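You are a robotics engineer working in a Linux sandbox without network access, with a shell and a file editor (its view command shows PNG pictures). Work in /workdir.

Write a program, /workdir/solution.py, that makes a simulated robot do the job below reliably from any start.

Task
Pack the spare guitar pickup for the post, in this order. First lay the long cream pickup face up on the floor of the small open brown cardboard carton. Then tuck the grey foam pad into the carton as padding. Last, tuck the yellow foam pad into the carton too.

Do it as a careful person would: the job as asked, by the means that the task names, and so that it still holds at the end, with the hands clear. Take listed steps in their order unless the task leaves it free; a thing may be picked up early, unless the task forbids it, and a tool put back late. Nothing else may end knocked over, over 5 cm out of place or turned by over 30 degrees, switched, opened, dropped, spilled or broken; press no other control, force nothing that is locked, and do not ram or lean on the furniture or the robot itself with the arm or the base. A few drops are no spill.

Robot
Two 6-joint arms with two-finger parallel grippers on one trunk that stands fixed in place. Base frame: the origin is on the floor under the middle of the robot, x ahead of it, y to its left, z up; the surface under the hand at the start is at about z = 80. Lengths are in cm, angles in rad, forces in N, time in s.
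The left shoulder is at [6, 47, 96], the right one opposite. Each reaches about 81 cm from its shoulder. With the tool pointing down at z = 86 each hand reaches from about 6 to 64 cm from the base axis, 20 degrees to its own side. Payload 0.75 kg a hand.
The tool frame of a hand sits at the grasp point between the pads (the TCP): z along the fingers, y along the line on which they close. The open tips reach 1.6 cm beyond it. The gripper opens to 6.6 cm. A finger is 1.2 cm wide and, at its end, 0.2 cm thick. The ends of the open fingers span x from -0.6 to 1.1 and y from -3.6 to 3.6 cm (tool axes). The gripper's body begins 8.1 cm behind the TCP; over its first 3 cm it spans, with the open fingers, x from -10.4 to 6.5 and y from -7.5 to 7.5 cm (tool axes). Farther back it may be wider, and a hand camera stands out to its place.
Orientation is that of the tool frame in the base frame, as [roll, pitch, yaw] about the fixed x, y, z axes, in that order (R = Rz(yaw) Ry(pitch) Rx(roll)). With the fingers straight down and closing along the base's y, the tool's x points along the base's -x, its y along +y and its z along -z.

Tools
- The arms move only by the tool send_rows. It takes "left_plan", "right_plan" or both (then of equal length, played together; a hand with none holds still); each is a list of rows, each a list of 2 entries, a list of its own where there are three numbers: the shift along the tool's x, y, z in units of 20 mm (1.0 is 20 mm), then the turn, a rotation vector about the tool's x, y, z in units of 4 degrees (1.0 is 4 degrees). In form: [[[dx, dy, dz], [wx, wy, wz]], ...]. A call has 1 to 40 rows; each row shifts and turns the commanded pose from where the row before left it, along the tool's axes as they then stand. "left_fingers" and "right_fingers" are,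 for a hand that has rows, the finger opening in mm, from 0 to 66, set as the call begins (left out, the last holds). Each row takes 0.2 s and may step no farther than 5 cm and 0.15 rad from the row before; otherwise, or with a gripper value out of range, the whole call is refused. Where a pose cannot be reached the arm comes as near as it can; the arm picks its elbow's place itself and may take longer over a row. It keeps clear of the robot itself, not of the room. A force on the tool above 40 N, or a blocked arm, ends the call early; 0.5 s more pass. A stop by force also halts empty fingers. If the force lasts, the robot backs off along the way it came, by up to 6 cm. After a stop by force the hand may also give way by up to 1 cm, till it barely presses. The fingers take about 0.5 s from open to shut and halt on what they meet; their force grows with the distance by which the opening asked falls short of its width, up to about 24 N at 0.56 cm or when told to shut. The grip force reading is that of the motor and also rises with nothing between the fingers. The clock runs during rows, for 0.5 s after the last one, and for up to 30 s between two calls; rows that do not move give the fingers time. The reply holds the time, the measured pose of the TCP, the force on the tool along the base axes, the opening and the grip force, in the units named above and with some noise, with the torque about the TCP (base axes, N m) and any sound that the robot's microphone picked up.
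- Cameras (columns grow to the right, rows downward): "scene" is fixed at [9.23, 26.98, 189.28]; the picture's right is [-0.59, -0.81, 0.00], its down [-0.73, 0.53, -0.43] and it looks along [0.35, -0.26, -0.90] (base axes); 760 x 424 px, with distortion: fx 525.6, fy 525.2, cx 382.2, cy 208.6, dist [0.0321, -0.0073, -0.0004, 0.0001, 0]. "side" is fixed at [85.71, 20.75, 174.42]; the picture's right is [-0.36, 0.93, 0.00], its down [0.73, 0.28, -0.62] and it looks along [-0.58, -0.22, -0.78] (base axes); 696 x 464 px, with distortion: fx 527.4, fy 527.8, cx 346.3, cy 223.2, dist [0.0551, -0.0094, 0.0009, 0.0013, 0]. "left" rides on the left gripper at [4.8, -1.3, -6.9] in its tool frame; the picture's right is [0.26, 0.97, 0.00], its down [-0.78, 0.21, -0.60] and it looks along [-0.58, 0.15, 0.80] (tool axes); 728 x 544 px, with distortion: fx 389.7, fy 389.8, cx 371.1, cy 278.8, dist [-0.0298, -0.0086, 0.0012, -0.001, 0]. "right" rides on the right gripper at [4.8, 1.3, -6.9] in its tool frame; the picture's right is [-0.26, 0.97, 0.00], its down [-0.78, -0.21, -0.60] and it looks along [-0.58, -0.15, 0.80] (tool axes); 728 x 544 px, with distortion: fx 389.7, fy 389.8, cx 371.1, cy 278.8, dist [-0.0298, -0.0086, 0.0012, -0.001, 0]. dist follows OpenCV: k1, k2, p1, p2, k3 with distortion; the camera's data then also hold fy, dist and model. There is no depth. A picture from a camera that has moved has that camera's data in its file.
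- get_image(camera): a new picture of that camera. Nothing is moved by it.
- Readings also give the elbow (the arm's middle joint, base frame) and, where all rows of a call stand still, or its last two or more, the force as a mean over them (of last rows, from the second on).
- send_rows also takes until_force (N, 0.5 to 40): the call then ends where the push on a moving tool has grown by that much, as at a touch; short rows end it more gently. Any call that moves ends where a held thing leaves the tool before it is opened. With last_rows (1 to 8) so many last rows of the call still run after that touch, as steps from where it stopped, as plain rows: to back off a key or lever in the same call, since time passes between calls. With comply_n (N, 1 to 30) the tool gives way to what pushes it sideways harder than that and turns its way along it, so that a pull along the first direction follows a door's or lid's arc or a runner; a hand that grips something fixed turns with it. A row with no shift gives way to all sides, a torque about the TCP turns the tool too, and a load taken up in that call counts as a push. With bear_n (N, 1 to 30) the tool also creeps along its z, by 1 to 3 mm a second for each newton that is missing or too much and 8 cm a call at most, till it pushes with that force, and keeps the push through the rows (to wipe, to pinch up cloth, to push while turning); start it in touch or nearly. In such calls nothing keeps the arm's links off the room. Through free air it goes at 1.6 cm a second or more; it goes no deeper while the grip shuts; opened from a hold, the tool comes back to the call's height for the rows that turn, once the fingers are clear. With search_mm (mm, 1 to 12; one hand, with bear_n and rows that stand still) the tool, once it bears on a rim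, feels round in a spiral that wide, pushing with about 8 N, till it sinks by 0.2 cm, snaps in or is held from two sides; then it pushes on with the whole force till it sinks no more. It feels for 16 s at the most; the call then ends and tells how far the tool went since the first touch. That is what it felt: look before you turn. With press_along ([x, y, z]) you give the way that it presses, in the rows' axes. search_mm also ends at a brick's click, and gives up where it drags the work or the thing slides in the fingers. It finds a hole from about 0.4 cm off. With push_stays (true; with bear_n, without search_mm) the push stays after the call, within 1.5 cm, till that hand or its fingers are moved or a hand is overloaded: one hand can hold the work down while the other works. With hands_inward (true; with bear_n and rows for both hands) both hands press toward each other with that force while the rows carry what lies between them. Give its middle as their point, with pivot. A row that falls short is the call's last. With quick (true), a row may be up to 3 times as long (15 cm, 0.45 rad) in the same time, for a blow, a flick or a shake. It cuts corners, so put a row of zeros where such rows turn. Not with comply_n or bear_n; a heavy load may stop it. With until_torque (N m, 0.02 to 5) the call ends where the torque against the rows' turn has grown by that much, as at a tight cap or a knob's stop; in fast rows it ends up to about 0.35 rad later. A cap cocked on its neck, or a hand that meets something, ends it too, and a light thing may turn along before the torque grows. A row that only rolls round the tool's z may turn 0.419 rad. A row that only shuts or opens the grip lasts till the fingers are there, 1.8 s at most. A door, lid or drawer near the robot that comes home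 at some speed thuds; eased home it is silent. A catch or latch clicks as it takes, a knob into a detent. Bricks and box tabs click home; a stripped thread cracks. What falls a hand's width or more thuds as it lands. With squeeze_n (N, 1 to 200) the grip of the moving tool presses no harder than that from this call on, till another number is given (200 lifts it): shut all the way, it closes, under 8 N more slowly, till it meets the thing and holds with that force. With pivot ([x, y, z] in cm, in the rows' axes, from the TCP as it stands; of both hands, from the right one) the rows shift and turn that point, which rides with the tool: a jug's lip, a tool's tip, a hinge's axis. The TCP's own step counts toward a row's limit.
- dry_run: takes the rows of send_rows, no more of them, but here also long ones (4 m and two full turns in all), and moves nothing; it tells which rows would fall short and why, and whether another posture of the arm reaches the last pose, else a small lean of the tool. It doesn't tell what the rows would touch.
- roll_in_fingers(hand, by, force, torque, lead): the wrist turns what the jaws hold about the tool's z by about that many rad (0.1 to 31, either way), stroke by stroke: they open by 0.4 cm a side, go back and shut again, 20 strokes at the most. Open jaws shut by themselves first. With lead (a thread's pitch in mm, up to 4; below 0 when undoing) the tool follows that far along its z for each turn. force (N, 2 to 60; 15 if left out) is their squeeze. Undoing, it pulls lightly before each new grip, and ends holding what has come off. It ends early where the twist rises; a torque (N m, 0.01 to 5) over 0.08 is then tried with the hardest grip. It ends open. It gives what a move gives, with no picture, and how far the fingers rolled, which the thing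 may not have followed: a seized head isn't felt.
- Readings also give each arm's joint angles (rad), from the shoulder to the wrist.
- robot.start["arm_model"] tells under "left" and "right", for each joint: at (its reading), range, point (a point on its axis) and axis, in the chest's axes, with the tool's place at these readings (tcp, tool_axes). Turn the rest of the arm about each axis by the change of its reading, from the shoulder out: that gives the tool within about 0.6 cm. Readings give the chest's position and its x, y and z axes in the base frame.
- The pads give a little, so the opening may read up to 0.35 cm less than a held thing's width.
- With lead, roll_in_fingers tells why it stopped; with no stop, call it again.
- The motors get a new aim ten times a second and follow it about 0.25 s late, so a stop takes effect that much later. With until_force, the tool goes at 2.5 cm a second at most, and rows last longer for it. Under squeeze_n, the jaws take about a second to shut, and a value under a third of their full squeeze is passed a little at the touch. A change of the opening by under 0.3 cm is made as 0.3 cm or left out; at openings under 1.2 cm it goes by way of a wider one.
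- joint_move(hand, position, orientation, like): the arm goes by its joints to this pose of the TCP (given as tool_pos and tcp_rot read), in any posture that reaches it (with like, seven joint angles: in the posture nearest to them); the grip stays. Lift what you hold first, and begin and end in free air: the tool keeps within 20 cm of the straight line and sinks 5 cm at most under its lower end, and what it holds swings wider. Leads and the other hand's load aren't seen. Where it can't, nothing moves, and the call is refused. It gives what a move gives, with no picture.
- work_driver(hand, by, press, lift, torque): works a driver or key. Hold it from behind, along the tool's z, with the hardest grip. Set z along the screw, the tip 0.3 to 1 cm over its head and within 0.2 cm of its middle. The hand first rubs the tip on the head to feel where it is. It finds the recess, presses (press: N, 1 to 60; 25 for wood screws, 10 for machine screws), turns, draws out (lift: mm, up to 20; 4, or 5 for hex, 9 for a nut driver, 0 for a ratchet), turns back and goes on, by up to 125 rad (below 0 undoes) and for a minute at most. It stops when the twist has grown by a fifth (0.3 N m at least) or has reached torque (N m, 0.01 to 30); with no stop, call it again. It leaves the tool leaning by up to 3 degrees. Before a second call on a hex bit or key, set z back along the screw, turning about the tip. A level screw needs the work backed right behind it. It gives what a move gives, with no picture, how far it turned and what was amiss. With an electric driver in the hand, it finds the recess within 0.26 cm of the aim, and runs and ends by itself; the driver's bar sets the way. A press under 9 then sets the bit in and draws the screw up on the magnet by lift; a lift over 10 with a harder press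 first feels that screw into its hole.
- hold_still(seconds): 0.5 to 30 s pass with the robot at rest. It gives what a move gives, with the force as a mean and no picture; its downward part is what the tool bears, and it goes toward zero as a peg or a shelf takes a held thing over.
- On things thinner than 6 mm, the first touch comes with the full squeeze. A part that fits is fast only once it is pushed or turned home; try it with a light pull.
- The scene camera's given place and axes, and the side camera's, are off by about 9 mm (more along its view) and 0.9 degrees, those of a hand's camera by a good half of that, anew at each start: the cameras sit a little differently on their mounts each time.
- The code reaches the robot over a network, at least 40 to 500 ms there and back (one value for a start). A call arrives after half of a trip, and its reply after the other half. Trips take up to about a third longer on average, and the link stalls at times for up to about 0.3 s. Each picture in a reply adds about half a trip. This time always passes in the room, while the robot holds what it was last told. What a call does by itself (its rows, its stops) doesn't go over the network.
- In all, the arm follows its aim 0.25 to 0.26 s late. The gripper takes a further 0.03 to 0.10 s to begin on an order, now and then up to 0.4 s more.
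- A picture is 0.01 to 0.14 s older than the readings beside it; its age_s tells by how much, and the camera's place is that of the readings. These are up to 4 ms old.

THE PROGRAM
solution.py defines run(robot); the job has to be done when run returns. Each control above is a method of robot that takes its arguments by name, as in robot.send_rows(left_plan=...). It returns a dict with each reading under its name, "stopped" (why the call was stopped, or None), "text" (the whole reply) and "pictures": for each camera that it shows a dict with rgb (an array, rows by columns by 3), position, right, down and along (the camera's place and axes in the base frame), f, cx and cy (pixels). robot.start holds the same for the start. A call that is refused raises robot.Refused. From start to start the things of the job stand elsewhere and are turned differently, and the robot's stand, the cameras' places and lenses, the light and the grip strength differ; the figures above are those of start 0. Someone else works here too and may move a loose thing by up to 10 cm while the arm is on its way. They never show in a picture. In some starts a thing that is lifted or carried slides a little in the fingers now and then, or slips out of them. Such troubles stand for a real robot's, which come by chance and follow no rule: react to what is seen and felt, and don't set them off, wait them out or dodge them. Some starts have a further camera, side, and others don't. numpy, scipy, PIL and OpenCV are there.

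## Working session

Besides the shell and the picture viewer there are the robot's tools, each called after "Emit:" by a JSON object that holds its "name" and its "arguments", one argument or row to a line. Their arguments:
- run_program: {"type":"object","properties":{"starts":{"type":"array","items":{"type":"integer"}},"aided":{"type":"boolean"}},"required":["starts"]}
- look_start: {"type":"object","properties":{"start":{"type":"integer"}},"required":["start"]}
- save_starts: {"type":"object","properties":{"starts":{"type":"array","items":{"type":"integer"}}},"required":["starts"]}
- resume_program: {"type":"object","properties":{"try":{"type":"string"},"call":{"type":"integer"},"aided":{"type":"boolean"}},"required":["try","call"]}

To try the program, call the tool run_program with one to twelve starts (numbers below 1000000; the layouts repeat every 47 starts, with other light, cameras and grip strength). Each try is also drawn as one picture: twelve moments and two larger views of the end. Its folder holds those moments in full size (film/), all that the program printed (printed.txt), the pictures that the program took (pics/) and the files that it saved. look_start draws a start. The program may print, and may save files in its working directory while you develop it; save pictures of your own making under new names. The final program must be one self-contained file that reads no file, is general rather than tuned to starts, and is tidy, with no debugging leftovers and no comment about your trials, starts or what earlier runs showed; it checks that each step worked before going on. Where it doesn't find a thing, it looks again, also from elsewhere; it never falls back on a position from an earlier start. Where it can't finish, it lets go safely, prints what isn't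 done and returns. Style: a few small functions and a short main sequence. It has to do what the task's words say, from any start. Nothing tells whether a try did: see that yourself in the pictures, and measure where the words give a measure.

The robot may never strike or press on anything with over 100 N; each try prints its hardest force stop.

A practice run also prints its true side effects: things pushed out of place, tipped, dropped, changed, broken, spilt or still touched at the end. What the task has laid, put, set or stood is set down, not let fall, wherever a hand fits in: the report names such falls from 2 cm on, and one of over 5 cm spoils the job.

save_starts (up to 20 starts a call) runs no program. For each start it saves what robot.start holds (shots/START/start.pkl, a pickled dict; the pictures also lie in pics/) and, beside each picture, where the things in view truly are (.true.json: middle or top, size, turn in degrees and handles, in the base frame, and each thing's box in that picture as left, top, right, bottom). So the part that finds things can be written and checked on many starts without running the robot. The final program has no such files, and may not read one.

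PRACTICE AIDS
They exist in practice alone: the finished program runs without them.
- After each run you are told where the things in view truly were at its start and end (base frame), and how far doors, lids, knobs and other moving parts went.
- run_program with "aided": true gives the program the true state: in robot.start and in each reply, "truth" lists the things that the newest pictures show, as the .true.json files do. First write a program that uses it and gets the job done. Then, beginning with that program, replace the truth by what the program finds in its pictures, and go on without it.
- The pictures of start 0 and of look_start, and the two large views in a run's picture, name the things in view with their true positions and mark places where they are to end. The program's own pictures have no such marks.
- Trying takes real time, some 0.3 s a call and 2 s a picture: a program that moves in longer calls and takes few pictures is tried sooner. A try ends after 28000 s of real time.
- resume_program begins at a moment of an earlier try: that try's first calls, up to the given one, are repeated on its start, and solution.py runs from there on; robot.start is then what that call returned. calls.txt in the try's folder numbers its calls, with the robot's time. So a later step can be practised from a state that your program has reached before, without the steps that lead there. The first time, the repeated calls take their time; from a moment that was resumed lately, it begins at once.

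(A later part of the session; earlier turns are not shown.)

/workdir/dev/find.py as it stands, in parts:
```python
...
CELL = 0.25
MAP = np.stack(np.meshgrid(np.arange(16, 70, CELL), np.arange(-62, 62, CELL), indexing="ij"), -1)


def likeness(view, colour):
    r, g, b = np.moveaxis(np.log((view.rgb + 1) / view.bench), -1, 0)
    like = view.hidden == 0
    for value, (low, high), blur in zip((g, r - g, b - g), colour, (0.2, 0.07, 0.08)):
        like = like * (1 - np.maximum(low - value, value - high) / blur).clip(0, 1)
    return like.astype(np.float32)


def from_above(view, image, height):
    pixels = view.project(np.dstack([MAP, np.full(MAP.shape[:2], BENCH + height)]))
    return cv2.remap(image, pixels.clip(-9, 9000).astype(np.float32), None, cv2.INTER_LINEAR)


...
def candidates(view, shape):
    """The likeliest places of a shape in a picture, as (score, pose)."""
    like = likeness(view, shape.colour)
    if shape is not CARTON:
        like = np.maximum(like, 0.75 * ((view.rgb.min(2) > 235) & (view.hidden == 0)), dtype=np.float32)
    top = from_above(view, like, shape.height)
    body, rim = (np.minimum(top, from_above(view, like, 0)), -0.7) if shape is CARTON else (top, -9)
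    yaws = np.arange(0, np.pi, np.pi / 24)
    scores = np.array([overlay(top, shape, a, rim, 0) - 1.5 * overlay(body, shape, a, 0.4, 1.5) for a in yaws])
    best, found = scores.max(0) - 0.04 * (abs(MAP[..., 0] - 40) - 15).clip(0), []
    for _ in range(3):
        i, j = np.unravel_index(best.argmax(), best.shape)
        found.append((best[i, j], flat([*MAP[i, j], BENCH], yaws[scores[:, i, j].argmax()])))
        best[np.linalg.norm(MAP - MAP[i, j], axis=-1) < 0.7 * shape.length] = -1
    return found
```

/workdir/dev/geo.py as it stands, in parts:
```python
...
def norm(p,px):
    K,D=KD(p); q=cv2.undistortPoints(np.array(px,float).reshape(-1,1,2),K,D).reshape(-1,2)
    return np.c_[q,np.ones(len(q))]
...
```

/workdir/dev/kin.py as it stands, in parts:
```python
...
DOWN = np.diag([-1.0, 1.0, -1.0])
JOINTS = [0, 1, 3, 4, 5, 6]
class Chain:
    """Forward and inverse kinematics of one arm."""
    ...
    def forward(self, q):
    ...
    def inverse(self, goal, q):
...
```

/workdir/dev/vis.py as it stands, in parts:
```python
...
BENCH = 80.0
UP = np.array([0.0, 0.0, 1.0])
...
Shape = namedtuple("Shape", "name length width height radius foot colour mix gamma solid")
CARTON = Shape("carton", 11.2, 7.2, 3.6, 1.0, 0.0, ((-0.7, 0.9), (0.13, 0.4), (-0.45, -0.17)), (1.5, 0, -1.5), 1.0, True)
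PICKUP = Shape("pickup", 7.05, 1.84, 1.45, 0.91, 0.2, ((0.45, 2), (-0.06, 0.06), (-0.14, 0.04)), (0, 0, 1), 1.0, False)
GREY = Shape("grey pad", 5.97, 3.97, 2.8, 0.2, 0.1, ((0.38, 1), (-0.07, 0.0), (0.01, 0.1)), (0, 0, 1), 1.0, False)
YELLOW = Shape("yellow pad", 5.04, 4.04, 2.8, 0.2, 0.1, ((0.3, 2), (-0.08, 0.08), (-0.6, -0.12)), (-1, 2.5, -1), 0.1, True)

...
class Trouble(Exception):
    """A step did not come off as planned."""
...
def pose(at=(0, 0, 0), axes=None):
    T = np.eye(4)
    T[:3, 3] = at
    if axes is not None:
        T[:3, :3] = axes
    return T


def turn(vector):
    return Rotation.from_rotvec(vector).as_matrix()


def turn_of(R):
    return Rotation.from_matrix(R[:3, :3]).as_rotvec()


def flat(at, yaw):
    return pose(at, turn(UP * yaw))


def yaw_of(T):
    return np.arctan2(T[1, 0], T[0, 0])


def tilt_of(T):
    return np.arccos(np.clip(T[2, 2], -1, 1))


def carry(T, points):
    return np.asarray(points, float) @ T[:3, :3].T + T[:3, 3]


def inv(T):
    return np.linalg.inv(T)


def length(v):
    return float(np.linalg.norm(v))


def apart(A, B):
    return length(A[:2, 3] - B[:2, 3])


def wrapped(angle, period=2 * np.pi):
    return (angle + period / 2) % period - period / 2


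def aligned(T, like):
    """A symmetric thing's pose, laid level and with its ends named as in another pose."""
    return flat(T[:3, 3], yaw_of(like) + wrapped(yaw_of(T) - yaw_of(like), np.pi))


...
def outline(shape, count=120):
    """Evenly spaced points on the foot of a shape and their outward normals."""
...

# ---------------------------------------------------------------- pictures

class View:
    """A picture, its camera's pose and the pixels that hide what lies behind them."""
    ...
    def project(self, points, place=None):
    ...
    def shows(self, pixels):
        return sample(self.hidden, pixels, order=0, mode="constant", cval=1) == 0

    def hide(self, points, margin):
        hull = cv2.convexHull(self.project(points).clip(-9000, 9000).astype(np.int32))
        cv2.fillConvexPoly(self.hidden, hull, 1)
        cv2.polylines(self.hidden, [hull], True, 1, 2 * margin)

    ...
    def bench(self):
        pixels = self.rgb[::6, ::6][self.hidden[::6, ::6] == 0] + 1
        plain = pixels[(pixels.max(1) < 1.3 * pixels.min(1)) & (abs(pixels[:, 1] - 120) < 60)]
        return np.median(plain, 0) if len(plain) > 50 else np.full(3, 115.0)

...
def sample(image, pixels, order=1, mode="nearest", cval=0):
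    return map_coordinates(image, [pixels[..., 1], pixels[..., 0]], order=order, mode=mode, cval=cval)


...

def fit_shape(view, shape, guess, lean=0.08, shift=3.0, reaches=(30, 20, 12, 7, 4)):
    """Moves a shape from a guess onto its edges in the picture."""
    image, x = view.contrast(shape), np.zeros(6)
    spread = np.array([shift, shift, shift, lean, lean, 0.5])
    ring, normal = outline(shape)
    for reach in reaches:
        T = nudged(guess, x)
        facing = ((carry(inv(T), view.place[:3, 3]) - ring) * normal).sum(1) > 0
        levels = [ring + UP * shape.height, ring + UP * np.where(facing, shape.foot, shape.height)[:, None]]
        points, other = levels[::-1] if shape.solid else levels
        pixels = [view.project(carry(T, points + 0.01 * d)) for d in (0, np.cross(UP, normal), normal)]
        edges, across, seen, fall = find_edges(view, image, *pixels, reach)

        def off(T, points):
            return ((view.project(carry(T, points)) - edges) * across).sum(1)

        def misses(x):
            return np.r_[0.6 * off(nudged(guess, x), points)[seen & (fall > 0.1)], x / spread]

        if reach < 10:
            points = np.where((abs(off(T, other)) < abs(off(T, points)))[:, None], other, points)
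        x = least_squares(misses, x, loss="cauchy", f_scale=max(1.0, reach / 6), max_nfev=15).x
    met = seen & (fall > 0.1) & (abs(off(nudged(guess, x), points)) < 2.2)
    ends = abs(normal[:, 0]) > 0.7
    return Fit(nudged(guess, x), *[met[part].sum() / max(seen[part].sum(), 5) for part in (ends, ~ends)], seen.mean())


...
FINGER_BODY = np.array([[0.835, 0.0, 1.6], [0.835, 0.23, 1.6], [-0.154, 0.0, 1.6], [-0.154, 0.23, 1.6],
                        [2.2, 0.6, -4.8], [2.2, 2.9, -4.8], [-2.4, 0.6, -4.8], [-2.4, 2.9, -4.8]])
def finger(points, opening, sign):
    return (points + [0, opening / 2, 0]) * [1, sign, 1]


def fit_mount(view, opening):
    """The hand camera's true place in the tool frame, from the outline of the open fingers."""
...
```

View /tmp/m1.png

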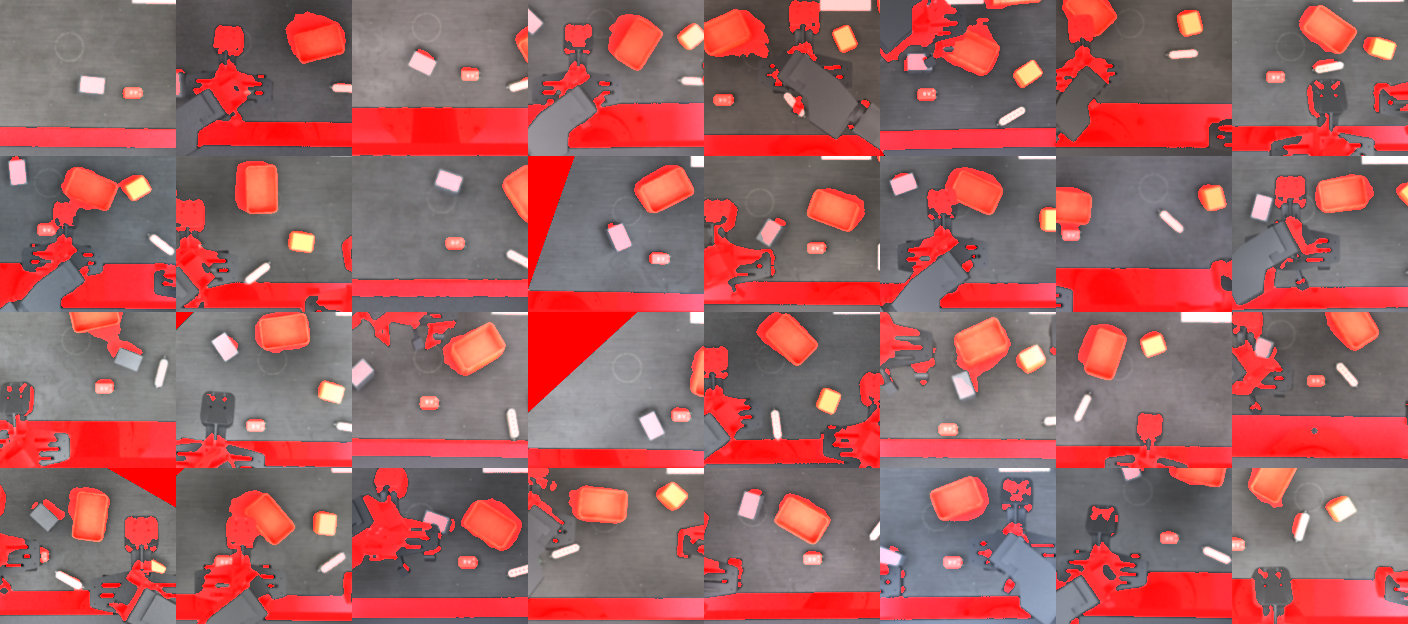

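```bash
cd /workdir/dev; python3 - <<'E'
s=open('vis.py').read()
s=s.replace('YELLOW = Shape("yellow pad", 5.04, 4.04,','YELLOW = Shape("yellow pad", 4.04, 5.04,')
open('vis.py','w').write(s)
s=open('find.py').read()
s=s.replace('''MAP = np''','''PLAIN = ((-0.3, 0.35), (-0.06, 0.06), (-0.08, 0.08))
MAP = np''')
s=s.replace('''def likeness(view, colour):
''','''def likeness(view, colour):
    """How well each pixel suits a colour; where the picture is burnt out, any pale colour may be meant."""
''')
s=s.replace('''    like = view.hidden == 0
    for value''','''    like = 1.0
    for value''')
s=s.replace('''    return like.astype(np.float32)
''','''    burnt = 0.75 * (view.rgb.min(2) > 235) * (colour[0][0] > 0)
    return (np.maximum(like, burnt) * (view.hidden == 0)).astype(np.float32)
''')
s=s.replace('''    if shape is not CARTON:
        like = np.maximum(like, 0.75 * ((view.rgb.min(2) > 235) & (view.hidden == 0)), dtype=np.float32)
''','')
s=s.replace('0.7 * shape.length]','0.7 * max(shape.length, shape.width)]')
s+='''

def coloured(view, shape, T):
    """The share of a shape's top that shows its colour."""
    ring = outline(shape, 40)[0]
    rings = [ring * share for share in ((0.96,) if shape is CARTON else (0.5, 0.8))]
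    pixels = view.project(carry(T, np.vstack(rings) + UP * shape.height))
    seen = view.shows(pixels)
    return sample(likeness(view, shape.colour), pixels[seen]).sum() / max(seen.sum(), 5)


def recognise(view, shape, guess, need=0.65, **options):
    """A shape's fit near a guess or, failing that, elsewhere in the picture; None if there is none."""
    def guesses():
        yield guess, (12, 7, 4)
        yield guess, (40, 28, 20, 12, 7, 4)
        for score, T in candidates(view, shape):
            if score > 0.3:
                yield aligned(T, guess), (40, 28, 20, 12, 7, 4)

    for T, reaches in guesses():
        fit = fit_shape(view, shape, T, reaches, **options)
        if min(fit.ends, fit.sides) > need and abs(fit.pose[2, 3] - T[2, 3]) < 1.5 and coloured(view, shape, fit.pose) > 0.3:
            return fit
'''
open('find.py','w').write(s)
s=open('vis.py').read()
s=s.replace('def fit_shape(view, shape, guess, lean=0.08, shift=3.0, reaches=(30, 20, 12, 7, 4)):','def fit_shape(view, shape, guess, reaches, lean=0.08, shift=3.0):')
open('vis.py','w').write(s)
E
cat > arm.py <<'E'


TIP = np.array([0.34, 0.0, 1.6])
WIDE = 6.6
REACH = 58.5
NEVER = 1000.0


def hand(frame, tips, lean):
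    """Tool pose with the fingertips at a point of a frame, leaning toward the camera's side and the frame's y."""
    return frame @ pose(tips, turn([-lean[1], 0, 0]) @ turn([0, -lean[0], 0]) @ DOWN) @ pose(-TIP)


LEANS = np.radians([(pitch, roll) for pitch in range(0, 41, 2) for roll in range(-30, 31, 2)])
WRISTS = np.array([carry(hand(np.eye(4), [0, 0, 0], lean), [0, 0, -20]) for lean in LEANS])


class Arm:
    """One arm, steered by its readings and by what its camera shows."""

    def __init__(self, robot, side):
        self.robot, self.side = robot, side
        self.chain = Chain(robot.start, side)
        self.droop = np.zeros(3)
        self.lag = np.array([[-3, -20, -5, -3, -3, -3], [3, 3, 5, 3, 3, 3]]) / 1000
        self.held = self.in_hand = None
        self.parked = self.calibrated = False
        self.read(robot.start)
        self.command = self.reading
        self.mount = inv(self.reading) @ View(robot.start["pictures"][side]).place

    def read(self, reply):
        axes = Rotation.from_euler("xyz", reply[self.side + "_tcp_rot"]).as_matrix()
        self.reading = pose(reply[self.side + "_tool_pos"], axes)
        self.joints = self.chain.inverse(self.reading, np.array(reply[self.side + "_joint angles"])[JOINTS])
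        self.opening = reply[self.side + "_opening"]

    def bearing(self, T):
        d = T[:3, 3] - self.chain.shoulder
        return np.arctan2(d[1], d[0])

    def bend(self, T):
        """The turn from the orientation read to the true one, which swings round with the waist."""
        return turn(turn(UP * self.bearing(T)) @ self.droop)

    @property
    def at(self):
        return pose(self.reading[:3, 3], self.bend(self.reading) @ self.reading[:3, :3])

    def lean(self, frame, tips, wanted=(0, 0)):
        """The lean nearest to a wanted one with which the fingertips reach a point, and what it costs."""
        far = np.linalg.norm(carry(frame, WRISTS + tips) - self.chain.shoulder, axis=1) > REACH
        twist = abs(wrapped(yaw_of(frame) - self.bearing(frame)))
        costs = (((LEANS - wanted) / [0.2, 0.12]) ** 2).sum(1) + 0.1 * twist ** 2 + NEVER * (far | (twist > 2.7))
        return costs.min(), LEANS[costs.argmin()]

    def best_grip(self, T, pitch):
        """Cost, frame and lean for taking a thing from the better of its two ends."""
        frames = [T, T @ flat([0, 0, 0], np.pi)]
        options = [(*self.lean(frame, [0, 0, 3], (pitch, 0)), frame) for frame in frames]
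        return min(options, key=lambda option: option[0])

    def split(self, T):
        """An orientation as a lean and a yaw, the yaw within the wrist's range about the arm's bearing."""
        axis = np.cross(-UP, T[:3, 2])
        lean = axis * np.arccos(np.clip(-T[2, 2], -1, 1)) / max(length(axis), 1e-9)
        return np.r_[lean, wrapped(yaw_of(turn(-lean) @ T[:3, :3] @ DOWN) - self.bearing(T)) + self.bearing(T)]

    def between(self, A, B, share):
        x = self.split(A) * (1 - share) + self.split(B) * share
        return pose(A[:3, 3] * (1 - share) + B[:3, 3] * share, turn(x[:3]) @ turn(UP * x[3]) @ DOWN)

    def send(self, command, speed, opening=None, rest=1):
        """Runs the commanded pose along a line."""
        sweep = length(self.split(command) - self.split(self.command))
        count = int(max(length(command[:3, 3] - self.command[:3, 3]) / (0.2 * speed), sweep / 0.11)) + 1
        path = [self.between(self.command, command, k / count) for k in range(count + 1)] + [command] * rest
        fingers = {} if opening is None else {self.side + "_fingers": float(np.clip(10 * opening, 0, 66))}
        self.parked = False
        for first in range(0, len(path) - 1, 40):
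            part = path[first:first + 41]
            steps = [inv(a) @ b for a, b in zip(part, part[1:])]
            rows = [[(s[:3, 3] / 2).tolist(), (np.degrees(turn_of(s)) / 4).tolist()] for s in steps]
            reply = self.robot.send_rows(**{self.side + "_plan": rows}, **fingers)
            self.read(reply)
            self.command = self.reading if reply["stopped"] else part[-1]
            if reply["stopped"]:
                raise Trouble(f"the {self.side} arm stopped: {reply['stopped']}")

    def move(self, goal, opening=None, touching=False):
        """Goes to a pose, leading each joint by the lag that friction gave it in that direction before."""
        goal = pose(goal[:3, 3], self.bend(goal).T @ goal[:3, :3])
        near = length(goal[:3, 3] - self.reading[:3, 3]) < 9 and length(self.split(goal) - self.split(self.reading)) < 0.4
        before = self.joints
        for share in () if near else (0.3, 0.6, 0.9):
            before = self.chain.inverse(self.between(self.reading, goal, share), before)
        target = self.chain.inverse(goal, before)
        way, moving = (target > before).astype(int), abs(target - before) > 0.001
        strain = self.chain.inverse(self.command, self.joints) - self.joints
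        aim = target + np.where(moving, self.lag[way, range(6)], strain)
        self.send(self.chain.forward(aim)[0], 3 if touching else 6 if near else 15, opening)
        if near and not touching:
            self.lag[way[moving], np.flatnonzero(moving)] = (aim - self.joints)[moving].clip(-0.06, 0.06)

    def go(self, frame, tips, lean, within=np.inf, **options):
        """Brings the fingertips to a point of a frame, leaning further where the reach asks for it."""
        cost, lean = self.lean(frame, tips, lean)
        if cost >= NEVER:
            raise Trouble(f"the {self.side} arm cannot reach far enough")
        for _ in range(3):
            self.move(hand(frame, tips, lean), **options)
            if length(carry(self.at, TIP) - carry(frame, tips)) < within:
                break

    def rise(self, height, **options):
        """Lifts the fingertips straight up to a height over the bench."""
        self.move(pose(UP * max(BENCH + height - carry(self.at, TIP)[2], 0)) @ self.at, **options)

    def fingers(self, opening):
        self.send(self.command, 1.0, opening, rest=2)

    def park(self):
        if not self.parked:
            sign = np.sign(self.chain.shoulder[1])
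            if carry(self.at, TIP)[2] < BENCH + 7:
                self.rise(8)
            self.go(flat(self.chain.shoulder * [1, 1, 0] + [18, 3 * sign, BENCH], -0.45 * sign), [0, 0, 20], (0, 0), opening=WIDE)
            self.parked = True

    def look(self):
        picture = self.robot.get_image(camera=self.side)["pictures"][self.side]
        if not self.calibrated and self.opening > WIDE - 0.2:
            mount, found = fit_mount(View(picture, self.mount), self.opening)
            if found > 0.7:
                self.mount, self.calibrated = mount, True
        view = View(picture, self.at @ self.mount)
        for sign in (1, -1):
            view.hide(carry(self.at, finger(FINGER_BODY, self.opening, sign)), 4)
        return view

    def level(self, view, T):
        """Corrects the hand's lean, and the view, by a thing that lies flat; returns that thing's pose as then seen."""
        in_hand = inv(self.at) @ T
        self.droop = self.droop + 0.8 * turn(-UP * self.bearing(self.reading)) @ np.cross(T[:3, 2], UP)
        view.place = self.at @ self.mount
        return self.at @ in_hand
E
cat > job.py <<'E'


# ---------------------------------------------------------------- the job

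FLOOR, RIM, INSIDE = 0.4, 3.6, 6.6
FLARE = 0.39

# tips: their height over the thing's foot; open, shut: openings round it and on it;
# entry, slot: where it passes the rim and where it ends, along the carton and across toward the pickup's side.
Way = namedtuple("Way", "tips open shut entry slot")
WAYS = {PICKUP: Way(0.5, 3.4, 0.0, (-0.5, 0.2), (-1.1, 2.25)),
        GREY: Way(1.5, 5.5, 3.0, (-1.7, -0.5), (-2.3, -0.9)),
        YELLOW: Way(1.8, 6.6, 3.6, (3.0, -0.4), (3.2, -0.8))}


class Job:
    """The two arms, where things were last seen, and the steps of the packing."""

    def __init__(self, robot):
        self.robot = robot
        self.arms = [Arm(robot, side) for side in ("left", "right")]
        self.packer, self.side = self.arms[0], 1
        self.where, self.packed, self.mistaken = {}, [], []

    # ------------------------------------------------------------ looking

    def overview(self):
        """Pictures of the fixed cameras with both arms out of the way."""
        for arm in self.arms:
            arm.park()
        cameras = [name for name in ("scene", "side") if name in self.robot.start["pictures"]]
        return [View(self.robot.get_image(camera=name)["pictures"][name]) for name in cameras]

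    def lookouts(self):
        """Pictures of the bench, set by set, from ever new places."""
        yield self.overview() + [arm.look() for arm in self.arms]
        for y in (22, 42, 8):
            views = []
            for arm in self.arms:
                arm.go(flat([28, y * np.sign(arm.chain.shoulder[1]), BENCH], 0), [0, 0, 20], (0, 0))
                views.append(arm.look())
                arm.park()
            yield views

    def search(self, shapes):
        """Finds roughly where things lie, passing over places that a close look has ruled out."""
        for views in self.lookouts():
            for shape in shapes:
                wrong = [T for mistaken, T in self.mistaken if mistaken is shape]
                found = [(score - 0.3 * any(apart(T, other) < 4 for other in wrong), T)
                         for view in views for score, T in candidates(view, shape)]
                score, T = max(found, key=lambda one: one[0])
                if score > 0.5:
                    self.where[shape] = aligned(T, self.ends if shape is CARTON and self.packed else T)
            shapes = [shape for shape in shapes if shape not in self.where]
            if not shapes:
                return
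        raise Trouble(f"the {shapes[0].name} is nowhere to be seen")

    def approach(self, arm, shape, tips, lean, slack, **options):
        """Takes the fingertips to a point by a thing, again and again until a look finds the thing unmoved."""
        for _ in range(5):
            frame = self.where[shape]
            arm.go(frame, tips, lean, **options)
            view = arm.look()
            if arm.held:
                self.check_hold(arm, view)
            fit = recognise(view, shape, frame, lean=0.08 if tips[2] > 8 else 0.03)
            if fit is None:
                self.mistaken.append((shape, self.where.pop(shape)))
                raise Trouble(f"the {shape.name} is not where it was")
            level = shape is CARTON and not arm.held and fit.seen > 0.7 and min(fit.ends, fit.sides) > 0.85
            self.where[shape] = aligned(arm.level(view, fit.pose) if level else fit.pose, frame)
            if apart(frame, self.where[shape]) < slack and abs(yaw_of(inv(frame) @ self.where[shape])) < 0.2:
                return view
        raise Trouble(f"the {shape.name} does not lie still")

    def check_hold(self, arm, view):
        """Makes sure that the held thing is still in the fingers, and hides it in the view."""
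        shape, T = arm.held, arm.at @ arm.in_hand
        if coloured(view, shape, T) < 0.25 or arm.opening < 1.0:
            raise Trouble(f"the {shape.name} is not in the fingers")
        note_hold(arm, view)
        ring = outline(shape._replace(length=shape.length + (1.4 if shape is PICKUP else 0.4)), 24)[0]
        view.hide(carry(T, np.vstack([ring, ring + UP * shape.height])), 6)

    # ------------------------------------------------------------ planning

    def use(self, arm):
        for other in self.arms:
            if other is not arm:
                other.park()

    def slot(self, place, height):
        return np.array([place[0], self.side * place[1], height])

    def plan(self):
        """Chooses the packing arm and, while the carton is empty, which way round it is filled."""
        options = []
        for arm in self.arms:
            for yaw in (0,) if self.packed else (0, np.pi):
                frame = self.where[CARTON] @ flat([0, 0, 0], yaw)
                cost = np.mean([arm.lean(frame, [u, 0, 7])[0] for u in (-2, 3)])
                cost += 0.02 * sum(min(arm.best_grip(self.where[s], 0)[0], 10) for s in WAYS if s in self.where)
                options.append((cost if arm is self.packer and not yaw else 1.1 * cost + 0.1, arm, frame))
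        _, self.packer, self.where[CARTON] = min(options, key=lambda option: option[0])
        self.ends = self.where[CARTON]
        if not self.packed:
            self.side = 1 if carry(inv(self.ends), self.packer.chain.shoulder)[1] > 0 else -1

    def lean_for(self, shape, pitch=0.0):
        return self.packer.lean(self.where[CARTON], self.slot(WAYS[shape].entry, 7), (pitch, 0))[1]

    def survey(self, shape):
        """Looks into the carton with the packing arm's empty hand."""
        if CARTON not in self.where:
            self.search([CARTON])
        for _ in range(3):
            self.plan()
            arm, frame = self.packer, self.where[CARTON]
            self.use(arm)
            view = self.approach(arm, CARTON, [-3, 0, 10], self.lean_for(shape), 1.2, opening=WIDE)
            self.plan()
            if self.packer is arm and abs(yaw_of(inv(frame) @ self.where[CARTON])) < 1.5:
                return view
        raise Trouble("no arm gets a good look at the carton")

    def room(self):
        """For every place on the map, how much bare bench there is around it."""
        bare = np.zeros(MAP.shape[:2])
        for view in self.overview():
            _, T = candidates(view, CARTON)[0]
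            if CARTON in self.where and apart(T, self.where[CARTON]) < 5:
                view.place[:2, 3] += self.where[CARTON][:2, 3] - T[:2, 3]
            plain = cv2.medianBlur(from_above(view, likeness(view, PLAIN), 0), 5) > 0.5
            bare += np.where(plain, 1, -2) * (from_above(view, np.ones(view.hidden.shape), 0) > 0.5)
        return cv2.distanceTransform((bare > 0).astype(np.uint8), cv2.DIST_L2, 5) * CELL

    def spot(self, arm, lean, pitch, room):
        """A bare place where one arm can set a thing down and the packing arm takes it easily."""
        options = []
        for place, free in zip(MAP[::6, ::6].reshape(-1, 2), room[::6, ::6].ravel()):
            if free > 3.5 and 25 < place[0] < 50 and apart(flat([*place, 0], 0), pose(arm.chain.shoulder)) < 64:
                for turned in (-0.6, 0, 0.6, np.pi - 0.6, np.pi, np.pi + 0.6):
                    T = flat([*place, BENCH], self.packer.bearing(pose([*place, 0])) + turned)
                    cost = 4 * arm.lean(T, [0, 0, 3], lean)[0] + self.packer.best_grip(T, pitch)[0]
                    options.append((cost + 0.6 * max(7 - free, 0) ** 2 + 0.01 * apart(T, arm.at), T))
        if not options:
            raise Trouble("there is no bare place on the bench")
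        return min(options, key=lambda option: option[0])[1]

    # ------------------------------------------------------------ handling

    def pick_up(self, arm, shape, pitch):
        """Takes a thing that has just been seen from near and lifts it clear."""
        way = WAYS[shape]
        _, lean, self.where[shape] = arm.best_grip(self.where[shape], pitch)
        back = -hand(np.eye(4), [0, 0, 0], lean)[:3, 2] / np.cos(length(lean))
        self.approach(arm, shape, UP * way.tips + back * (7 - way.tips), lean, 0.9)
        self.approach(arm, shape, UP * way.tips + back * (4.3 - way.tips), lean, 0.6, opening=way.open)
        arm.go(self.where[shape], UP * way.tips, lean, within=0.3)
        fit = recognise(arm.look(), shape, self.where[shape], need=0.4, lean=0.03)
        if fit is None or apart(fit.pose, self.where[shape]) > 1:
            raise Trouble(f"the {shape.name} is not between the fingers")
        x, _, z = (inv(arm.at) @ fit.pose)[:3, 3]
        arm.held, arm.in_hand = shape, pose([x, 0, z], hand(np.eye(4), [0, 0, 0], (lean[0], 0))[:3, :3].T)
        arm.fingers(way.shut)
        arm.rise(way.tips + 5.5)
        self.check_hold(arm, arm.look())
        return lean[0]

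    def carrying(self, arm, point, lean):
        """Where the fingertips are when the held thing's foot is at a point."""
        return point + hand(np.eye(4), [0, 0, 0], lean)[:3, :3] @ (TIP - arm.in_hand[:3, 3])

    def set_down(self, arm, T, lean):
        shape = arm.held
        arm.go(T, self.carrying(arm, UP * 5.5, lean), lean)
        arm.go(T, self.carrying(arm, UP * 0.8, lean), lean)
        arm.go(T, self.carrying(arm, UP * -0.1, lean), lean, touching=True)
        arm.held, self.where[shape] = None, T
        arm.fingers(WAYS[shape].open)
        arm.rise(8)

    def fetch(self, shape):
        """Gets a thing into the packing hand, by way of a nearer place on the bench if it lies badly for that hand."""
        pitch, limit = self.lean_for(shape)[0], 2.0
        for _ in range(4):
            if shape not in self.where:
                self.search([shape])
            costs = {arm: arm.best_grip(self.where[shape], pitch if arm is self.packer else 0)[0] for arm in self.arms}
            direct = costs[self.packer] < limit
            arm = self.packer if direct else min(costs, key=costs.get)
            room = None if direct else self.room()
            self.use(arm)
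            _, lean, self.where[shape] = arm.best_grip(self.where[shape], pitch if direct else 0)
            self.approach(arm, shape, [-2.5, 0, 11], lean, 2.0, opening=WIDE)
            if direct and arm.best_grip(self.where[shape], pitch)[0] < limit + 2:
                return self.pick_up(arm, shape, pitch)
            if not direct:
                lean = (self.pick_up(arm, shape, 0), 0)
                self.set_down(arm, self.spot(arm, lean, pitch, room), lean)
                limit = 30.0
        raise Trouble(f"the {shape.name} cannot be brought within reach")

    def put_in(self, shape, pitch):
        """Lowers the held thing into the carton and lets go of it."""
        arm, way, lean = self.packer, WAYS[shape], self.lean_for(shape, pitch)
        entry, slot = way.entry, way.slot
        if shape is PICKUP:
            entry = (entry[0], entry[1] - 3.2 * np.tan(self.side * lean[1]))
            slot = (slot[0], entry[1] + 0.3)
        self.approach(arm, CARTON, self.carrying(arm, self.slot((min(entry[0], -1.5), 0), 5.5), lean), lean, 1.0)
        arm.go(self.where[CARTON], self.carrying(arm, self.slot(entry, RIM + 0.7), lean), lean, within=0.4)
        view = arm.look()
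        self.check_hold(arm, view)
        fit = fit_shape(view, CARTON, self.where[CARTON], (28, 20, 12, 7, 4), lean=0.02, shift=0.3)
        note_fit("hover", CARTON, fit)
        if fit.sides < 0.6 or apart(fit.pose, self.where[CARTON]) > 1.2:
            raise Trouble("the carton has shifted")
        frame = self.where[CARTON] = aligned(fit.pose, self.where[CARTON])
        arm.go(frame, self.carrying(arm, self.slot(entry, RIM - 0.6), lean), lean)
        arm.go(frame, self.carrying(arm, self.slot(slot, 2.1), lean), lean, touching=shape is not PICKUP)
        arm.go(frame, self.carrying(arm, self.slot(slot, FLOOR + 0.1), lean), lean, within=0.3, touching=True)
        note_pic(arm)
        self.let_go(arm)

    def let_go(self, arm):
        """Opens the fingers step by step on the way up, never so far that they wedge between the walls."""
        wanted, arm.held = arm.held.width + 0.5, None
        for _ in range(4):
            height = carry(inv(self.where[CARTON]) @ arm.at, TIP)[2]
            opening = min(wanted, INSIDE - 0.9 - 2 * np.tan(FLARE) * max(RIM - height, 0))
            if opening > arm.opening + 0.25:
                arm.fingers(opening)
            note_pic(arm)
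            if arm.opening > wanted - 0.35:
                break
            arm.rise(height + 0.6, touching=True)
        arm.rise(7, touching=True)

    # ------------------------------------------------------------ in the carton

    def lying(self, view, shape):
        """A thing's pose in the carton's frame, or None if it is not in there."""
        frame = self.where[CARTON]
        fit = recognise(view, shape._replace(solid=False), frame @ pose(self.slot(WAYS[shape].slot, FLOOR)), need=0.4, lean=0.15)
        T = None if fit is None else inv(frame) @ fit.pose
        note_lying(shape, fit, T)
        if fit is not None and abs(T[0, 3]) < 4.5 and abs(T[1, 3]) < 2.8:
            return T
        if fit is not None:
            self.where[shape] = aligned(fit.pose, fit.pose)

    def shove(self, T):
        """Slides the pickup into its corner with the shut fingers."""
        arm, lean, (u, v) = self.packer, self.lean_for(PICKUP), WAYS[PICKUP].slot
        gap = 1.12 + 0.85 * np.tan(FLARE + self.side * lean[1])
        start = (T[0, 3], self.side * T[1, 3] - gap - 0.5)
        arm.go(self.where[CARTON], self.slot(start, 4.5), lean, within=0.4, opening=0)
        arm.go(self.where[CARTON], self.slot(start, 1.0), lean)
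        arm.go(self.where[CARTON], self.slot((u - 0.2, v - gap + 0.3), 1.0), lean, touching=True)
        arm.go(self.where[CARTON], self.slot((u, v - gap - 0.8), 1.3), lean, touching=True)
        arm.rise(7)

    def press(self, shape, T):
        """Tucks a pad down with the fingertips."""
        arm, lean = self.packer, self.lean_for(shape)
        arm.go(self.where[CARTON], [*T[:2, 3], 6], lean, within=0.4, opening=2.0)
        arm.go(self.where[CARTON], [*T[:2, 3], RIM - 1.2], lean, touching=True)
        arm.rise(7)

    def recover(self):
        """Brings the hands to a safe state after a step went wrong."""
        for arm in self.arms:
            if arm.held:
                shape, arm.held = arm.held, None
                arm.rise(8)
            if not arm.parked:
                arm.rise(8)

    def pack(self, shape):
        """Gets one thing into its place in the carton, whatever state earlier attempts left."""
        settled = 0
        for _ in range(9):
            try:
                T = self.lying(self.survey(shape), shape)
                if T is None:
                    self.put_in(shape, self.fetch(shape))
                    self.where.pop(shape)
                    continue
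                if shape not in self.packed:
                    self.packed.append(shape)
                if shape is PICKUP and settled < 2 and length(T[:2, 3] - self.slot(WAYS[shape].slot, 0)[:2]) > 0.45:
                    self.shove(T)
                elif shape is not PICKUP and settled < 1:
                    self.press(shape, T)
                else:
                    return
                settled += 1
            except Trouble as trouble:
                print("Trying again:", trouble)
                self.recover()
        raise Trouble(f"the {shape.name} is not in the carton")


def run(robot):
    job = Job(robot)
    try:
        job.search([CARTON, *WAYS])
        for shape in WAYS:
            job.pack(shape)
    except Trouble as trouble:
        print("Not done:", trouble)
    for arm in job.arms:
        arm.park()
E
cat > dbg.py <<'E'


import pickle as _pk
np.set_printoptions(precision=2, suppress=True, linewidth=200)
LOG=[]; TRUTH={}; LINES=[]; SPY=[None]
NM={CARTON.name:'open screw carton',PICKUP.name:'cream spare pickup',GREY.name:'grey foam cleaning pad',YELLOW.name:'yellow foam wax applicator'}
_print=print
def say(*a): LINES.append('#%d t%.0f '%(SPY[0].n,SPY[0].clock)+' '.join(str(x) for x in a))
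def print(*a): say('>>',*a); _print('#%d'%SPY[0].n,*a)
def tpose(shape):
    t=TRUTH[NM[shape.name]]
    if 'corners' in t:
        c=np.array(t['corners']); a=c[1]-c[0]+c[2]-c[3]; b=c[2]-c[1]+c[3]-c[0]
        if (length(a)<length(b))!=(shape.name==YELLOW.name): a=b
        y=np.arctan2(a[1],a[0])
    else: y=np.radians(t['yaw'])
    return flat([*t['centre'][:2],80],y)
def truth_line(job):
    if NM[CARTON.name] not in TRUTH: return ''
    C=aligned(tpose(CARTON),getattr(job,'ends',np.eye(4))); o='TRUTH carton %s %.0f z%.1f'%(C[:2,3],np.degrees(yaw_of(C)),TRUTH[NM[CARTON.name]]['centre'][2])
    for sh in (PICKUP,GREY,YELLOW):
        if NM[sh.name] not in TRUTH: continue
        t=TRUTH[NM[sh.name]]; r=inv(C)@aligned(tpose(sh),C)
        if length(r[:2,3])<8: o+=' | %s %s z%.1f yaw%.0f top%s %s'%(sh.name[:4],r[:2,3]*[1,job.side],t['centre'][2],np.degrees(yaw_of(r)),t.get('top_z') or t['foot_top_z'][1],t.get('tilt',''))
    return o
class Spy:
    def __init__(s,robot):
        s.r=robot; s.start=dict(robot.start); s.Refused=robot.Refused; s.clock=0; s.n=0; s.pic=0; s.note(robot.start); SPY[0]=s
        if NOSIDE: s.start['pictures']={k:v for k,v in s.start['pictures'].items() if k!='side'}
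    def note(s,r):
        s.clock=r.get('clock',s.clock); s.last=r if 'clock' in r else s.last
        for t in r.get('truth',[]): TRUTH[t['name']]=t
        return r
    def __getattr__(s,k):
        def f(**kw):
            s.n+=1; r=s.note(getattr(s.r,k)(**kw))
            if r.get('stopped'): say('TEXT',r['text'][:400])
            return r
        return f
NOSIDE=True
_move=Arm.move
def _m(self,goal,*a,**kw):
    try: _move(self,goal,*a,**kw)
    finally:
        L=self.robot.last
        say('  ',self.side[0],'to',carry(goal,TIP),'err',carry(self.at,TIP)-carry(goal,TIP),'rot %.1f'%np.degrees(length(turn_of(inv(goal)@self.at))),'tilt %.0f'%np.degrees(np.arccos(-goal[2,2])),'F',np.round(L[self.side+'_ft_force']),'o',self.opening,L[self.side+'_gripper_force'])
Arm.move=_m
_look=Arm.look
def _l(self):
    v=_look(self); v.n=self.robot.n
    LOG.append(dict(n=v.n,side=self.side,at=self.at,mount=self.mount,opening=self.opening,held=self.held and self.held.name,in_hand=self.in_hand,truth=dict(TRUTH),where={k.name:T for k,T in JOB[0].where.items()},jside=JOB[0].side,tags=[]))
    return v
Arm.look=_l
def fs(fit): return 'None' if fit is None else '%s yaw %.0f tilt %.1f e%.2f s%.2f seen%.2f'%(fit.pose[:3,3],np.degrees(yaw_of(fit.pose)),np.degrees(tilt_of(fit.pose)),fit.ends,fit.sides,fit.seen)
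def note_fit(tag,shape,fit): say('   fit',tag,shape.name,fs(fit)); LOG[-1]['tags'].append((tag,shape.name,fit and tuple(fit)))
_rec=recognise
def recognise(view,shape,guess,**kw):
    fit=_rec(view,shape,guess,**kw); note_fit('rec',shape,fit)
    if fit: LINES[-1]+=' col%.2f'%coloured(view,shape,fit.pose)
    return fit
def note_hold(arm,view):
    T=arm.at@arm.in_hand; fit=fit_shape(view,arm.held,T,(30,20,12,7,4),lean=.15,shift=1.); d=inv(T)@fit.pose
    say('   hold',arm.held.name,d[:3,3],np.degrees(turn_of(d)).round(),'e%.2f s%.2f col%.2f'%(fit.ends,fit.sides,coloured(view,arm.held,T)),'in_hand',arm.in_hand[:3,3])
def note_pic(arm): arm.look(); say('   pic o',arm.opening,truth_line(JOB[0]))
def note_lying(shape,fit,T):
    LOG[-1]['tags'].append(('lying',shape.name,T))
    say('   lying',shape.name,None if T is None else (T[:3,3]*[1,JOB[0].side,1],np.degrees(turn_of(T)).round()),'droop',np.degrees(JOB[0].packer.droop),truth_line(JOB[0]))
JOB=[None]; _init=Job.__init__
def _i(self,robot): JOB[0]=self; _init(self,robot)
Job.__init__=_i
def _wrap(name):
    f=getattr(Job,name)
    def g(self,*a,**k):
        say('==',name,*[getattr(x,'name',getattr(x,'side','')) if not isinstance(x,np.ndarray) else '' for x in a]); r=f(self,*a,**k)
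        if name=='search': say('   where',{k.name:T[:2,3] for k,T in self.where.items()})
        if name=='spot': say('   spot',r[:2,3],np.degrees(yaw_of(r)))
        return r
    setattr(Job,name,g)
for _n in ('search','survey','fetch','pick_up','set_down','spot','put_in','let_go','shove','press','recover'): _wrap(_n)
_run=run
def run(robot):
    try: _run(Spy(robot))
    finally:
        _print('end t%.0f'%SPY[0].clock,JOB[0].packer.side,truth_line(JOB[0]))
        open('log.txt','w').write('\n'.join(LINES)); _pk.dump(LOG,open('log.pkl','wb'))
E
cat > mk.sh <<'E'
cd /workdir/dev; cat vis.py find.py kin.py arm.py job.py $1 > ../solution.py; python3 -c "import sys; sys.path.insert(0,'..'); import solution"; wc -l ../solution.py
E
sh mk.sh dbg.py
```

```text
886 ../solution.py
```

Emit:
{"name": "run_program", "arguments": {
  "starts": [19,13],
  "aided": true
}}

```text
start 19: the program ran to its end; ended at 382 s after 213 calls; force stops 0; side effects: screw box was pushed out of place; spare pickup is still touched; screw box is still touched; picture: runs/006_start19/film.png
truly, at the start (base frame, cm): cream spare pickup middle [35.2, -37.0, 80.7], turned -40.0 degrees; screw box top [41.9, -22.2, 80.4], turned -13.0 degrees; grey foam cleaning pad middle [29.4, -7.6, 81.4]; open screw carton middle [41.9, -22.2, 81.8], turned -13.0 degrees; yellow foam wax applicator middle [29.4, -46.2, 81.4]; first tuning peg middle [59.8, 28.5, 83.3], turned to 0.0 degrees (shut 0.0, open 360.0); cork-faced neck rest middle [65.0, 40.0, 81.8], turned -90.0 degrees; second tuning peg middle [59.8, 25.1, 83.3], turned to 0.0 degrees (shut 0.0, open 360.0); nine volt battery middle [31.5, -15.2, 80.8], turned -90.0 degrees; third tuning peg middle [59.8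, 21.7, 83.3], turned to 0.0 degrees (shut 0.0, open 360.0); rubber stamp middle [55.0, -56.0, 83.9], turned -90.0 degrees; fifth tuning peg middle [70.2, 25.1, 83.3], turned to -0.0 degrees (shut 0.0, open 360.0); white index card middle [58.0, -24.0, 80.0], turned -90.0 degrees; maple finish sample middle [62.0, -38.0, 80.6], turned -86.0 degrees; sixth tuning peg middle [70.2, 21.7, 83.3], turned to -0.0 degrees (shut 0.0, open 360.0)
truly, at the end (base frame, cm): cream spare pickup middle [26.7, -52.5, 99.8], turned 29.0 degrees; screw box top [26.6, -50.2, 98.4], turned 30.0 degrees; grey foam cleaning pad middle [23.9, -49.8, 99.4]; open screw carton middle [26.4, -49.9, 99.8], turned 30.0 degrees; yellow foam wax applicator middle [29.4, -46.2, 81.4]; rubber stamp middle [55.0, -56.0, 83.9], turned -90.0 degrees; ink pad lid middle [53.5, -66.5, 81.4], turned to -0.0 degrees (shut 0.0, open 115.0); black ink pad middle [53.7, -66.5, 80.6], turned -90.0 degrees; nine volt battery middle [31.5, -15.2, 80.8], turned -90.0 degrees
truly, parts that move: first tuning peg turns from 0 (shut) to 360 (open) degrees: 0 at the start, 0 to 0 on the way, 0 at the end; second tuning peg turns from 0 (shut) to 360 (open) degrees: 0 at the start, 0 to 0 on the way, 0 at the end; third tuning peg turns from 0 (shut) to 360 (open) degrees: 0 at the start, 0 to 0 on the way, 0 at the end; fifth tuning peg turns from 0 (shut) to 360 (open) degrees: -0 at the start, -0 to -0 on the way, -0 at the end; sixth tuning peg turns from 0 (shut) to 360 (open) degrees: -0 at the start, -0 to -0 on the way, -0 at the end; ink pad lid turns from 0 (shut) to 115 (open) degrees: -0 at the start, -0 to -0 on the way, -0 at the end; control plate tone knob turns from 0 (shut) to 300 (open) degrees: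 0 at the start, 0 to 0 on the way, 0 at the end; control plate volume knob turns from 0 (shut) to 300 (open) degrees: 0 at the start, 0 to 0 on the way, 0 at the end
#44 Trying again: the grey pad is not where it was
solution.py:847: RuntimeWarning: invalid value encountered in arccos
  say('  ',self.side[0],'to',carry(goal,TIP),'err',carry(self.at,TIP)-carry(goal,TIP),'rot %.1f'%np.degrees(length(turn_of(inv(goal)@self.at))),'tilt %.0f'%np.degrees(np.arccos(-goal[2,2])),'F',np.round(L[self.side+'_ft_force']),'o',self.opening,L[self.side+'_gripper_force'])
#87 Trying again: the carton is not where it was
#110 Trying again: the carton is nowhere to be seen
#131 Trying again: the carton is nowhere to be seen
#148 Trying again: the carton is not where it was
#171 Trying again: the carton is nowhere to be seen
#192 Trying again: the carton is nowhere to be seen
#213 Trying again: the carton is nowhere to be seen
#213 Not done: the grey pad is not in the carton
end t382 right TRUTH carton [ 26.4 -49.9] -150 z99.8 | pick [ 1.04 -2.4 ] z99.9 yaw-1 top100.8 9 | grey [2.12 1.34] z99.4 yaw-0 top101.1  | yell [-4.45  1.7 ] z81.4 yaw-76 top82.8

start 13: the program ran to its end; ended at 346 s after 214 calls; force stops 0; side effects: none; picture: runs/006_start13/film.png
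truly, at the start (base frame, cm): cream spare pickup middle [35.5, -29.2, 80.7], turned 130.0 degrees; screw box top [45.7, -1.3, 80.4], turned 65.0 degrees; grey foam cleaning pad middle [47.9, 16.4, 81.4]; open screw carton middle [45.7, -1.3, 81.8], turned 65.0 degrees; yellow foam wax applicator middle [38.9, -20.2, 81.4]; nine volt battery middle [31.5, -0.8, 80.8], turned -90.0 degrees; third tuning peg middle [59.8, 26.7, 83.3], turned to 0.0 degrees (shut 0.0, open 360.0); third string post middle [62.9, 26.7, 85.7], turned to 0.0 degrees (shut 0.0, open 360.0); second tuning peg middle [59.8, 30.1, 83.3], turned to 0.0 degrees (shut 0.0, open 360.0); black test probe middle [64.5, 13.0, 80.6], turned -90.0 degrees; red test probe middle [64.5, 5.0, 80.6], turned -90.0 degrees; white index card middle [58.0, -19.0, 80.0], turned -90.0 degrees; second string post middle [62.9, 30.1, 85.7], turned to 0.0 degrees (shut 0.0, open 360.0); first tuning peg middle [59.8, 33.5, 83.3], turned to 0.0 degrees (shut 0.0, open 360.0); sixth string post middle [67.1, 26.7, 85.7], turned to -0.0 degrees (shut 0.0, open 360.0); first string post middle [62.9, 33.5, 85.7], turned to 0.0 degrees (shut 0.0, open 360.0)
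truly, at the end (base frame, cm): cream spare pickup middle [42.4, -0.8, 81.1], turned -122.0 degrees; screw box top [44.6, -0.8, 80.4], turned 62.0 degrees; grey foam cleaning pad middle [46.2, 18.3, 81.4]; open screw carton middle [44.6, -0.8, 81.8], turned 62.0 degrees; yellow foam wax applicator middle [38.9, -20.2, 81.4]; rubber stamp middle [55.0, -51.0, 83.9], turned -90.0 degrees; ink pad lid middle [53.5, -61.5, 81.4], turned to -0.0 degrees (shut 0.0, open 115.0); black ink pad middle [53.7, -61.5, 80.6], turned -90.0 degrees
truly, parts that move: third tuning peg turns from 0 (shut) to 360 (open) degrees: 0 at the start, 0 to 0 on the way, 0 at the end; third string post turns from 0 (shut) to 360 (open) degrees: 0 at the start, 0 to 0 on the way, 0 at the end; second tuning peg turns from 0 (shut) to 360 (open) degrees: 0 at the start, 0 to 0 on the way, 0 at the end; second string post turns from 0 (shut) to 360 (open) degrees: 0 at the start, 0 to 0 on the way, 0 at the end; first tuning peg turns from 0 (shut) to 360 (open) degrees: 0 at the start, 0 to 0 on the way, 0 at the end; sixth string post turns from 0 (shut) to 360 (open) degrees: -0 at the start, -0 to -0 on the way, -0 at the end; first string post turns from 0 (shut) to 360 (open) degrees: 0 at the start, 0 to 0 on the way, 0 at the end; ink pad lid turns from 0 (shut) to 115 (open) degrees: -0 at the start, -0 to -0 on the way, -0 at the end
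#67 Trying again: the grey pad is not in the fingers
#85 Trying again: the grey pad is not in the fingers
#103 Trying again: the grey pad is not in the fingers
#121 Trying again: the grey pad is not in the fingers
#139 Trying again: the grey pad is not in the fingers
#157 Trying again: the grey pad is not in the fingers
solution.py:847: RuntimeWarning: invalid value encountered in arccos
  say('  ',self.side[0],'to',carry(goal,TIP),'err',carry(self.at,TIP)-carry(goal,TIP),'rot %.1f'%np.degrees(length(turn_of(inv(goal)@self.at))),'tilt %.0f'%np.degrees(np.arccos(-goal[2,2])),'F',np.round(L[self.side+'_ft_force']),'o',self.opening,L[self.side+'_gripper_force'])
#175 Trying again: the grey pad is not in the fingers
#193 Trying again: the grey pad is not in the fingers
#211 Trying again: the grey pad is not in the fingers
#213 Not done: the grey pad is not in the carton
end t346 right TRUTH carton [44.6 -0.8] 62 z81.8 | pick [-1.03  1.94] z81.1 yaw-4 top81.9 0
```

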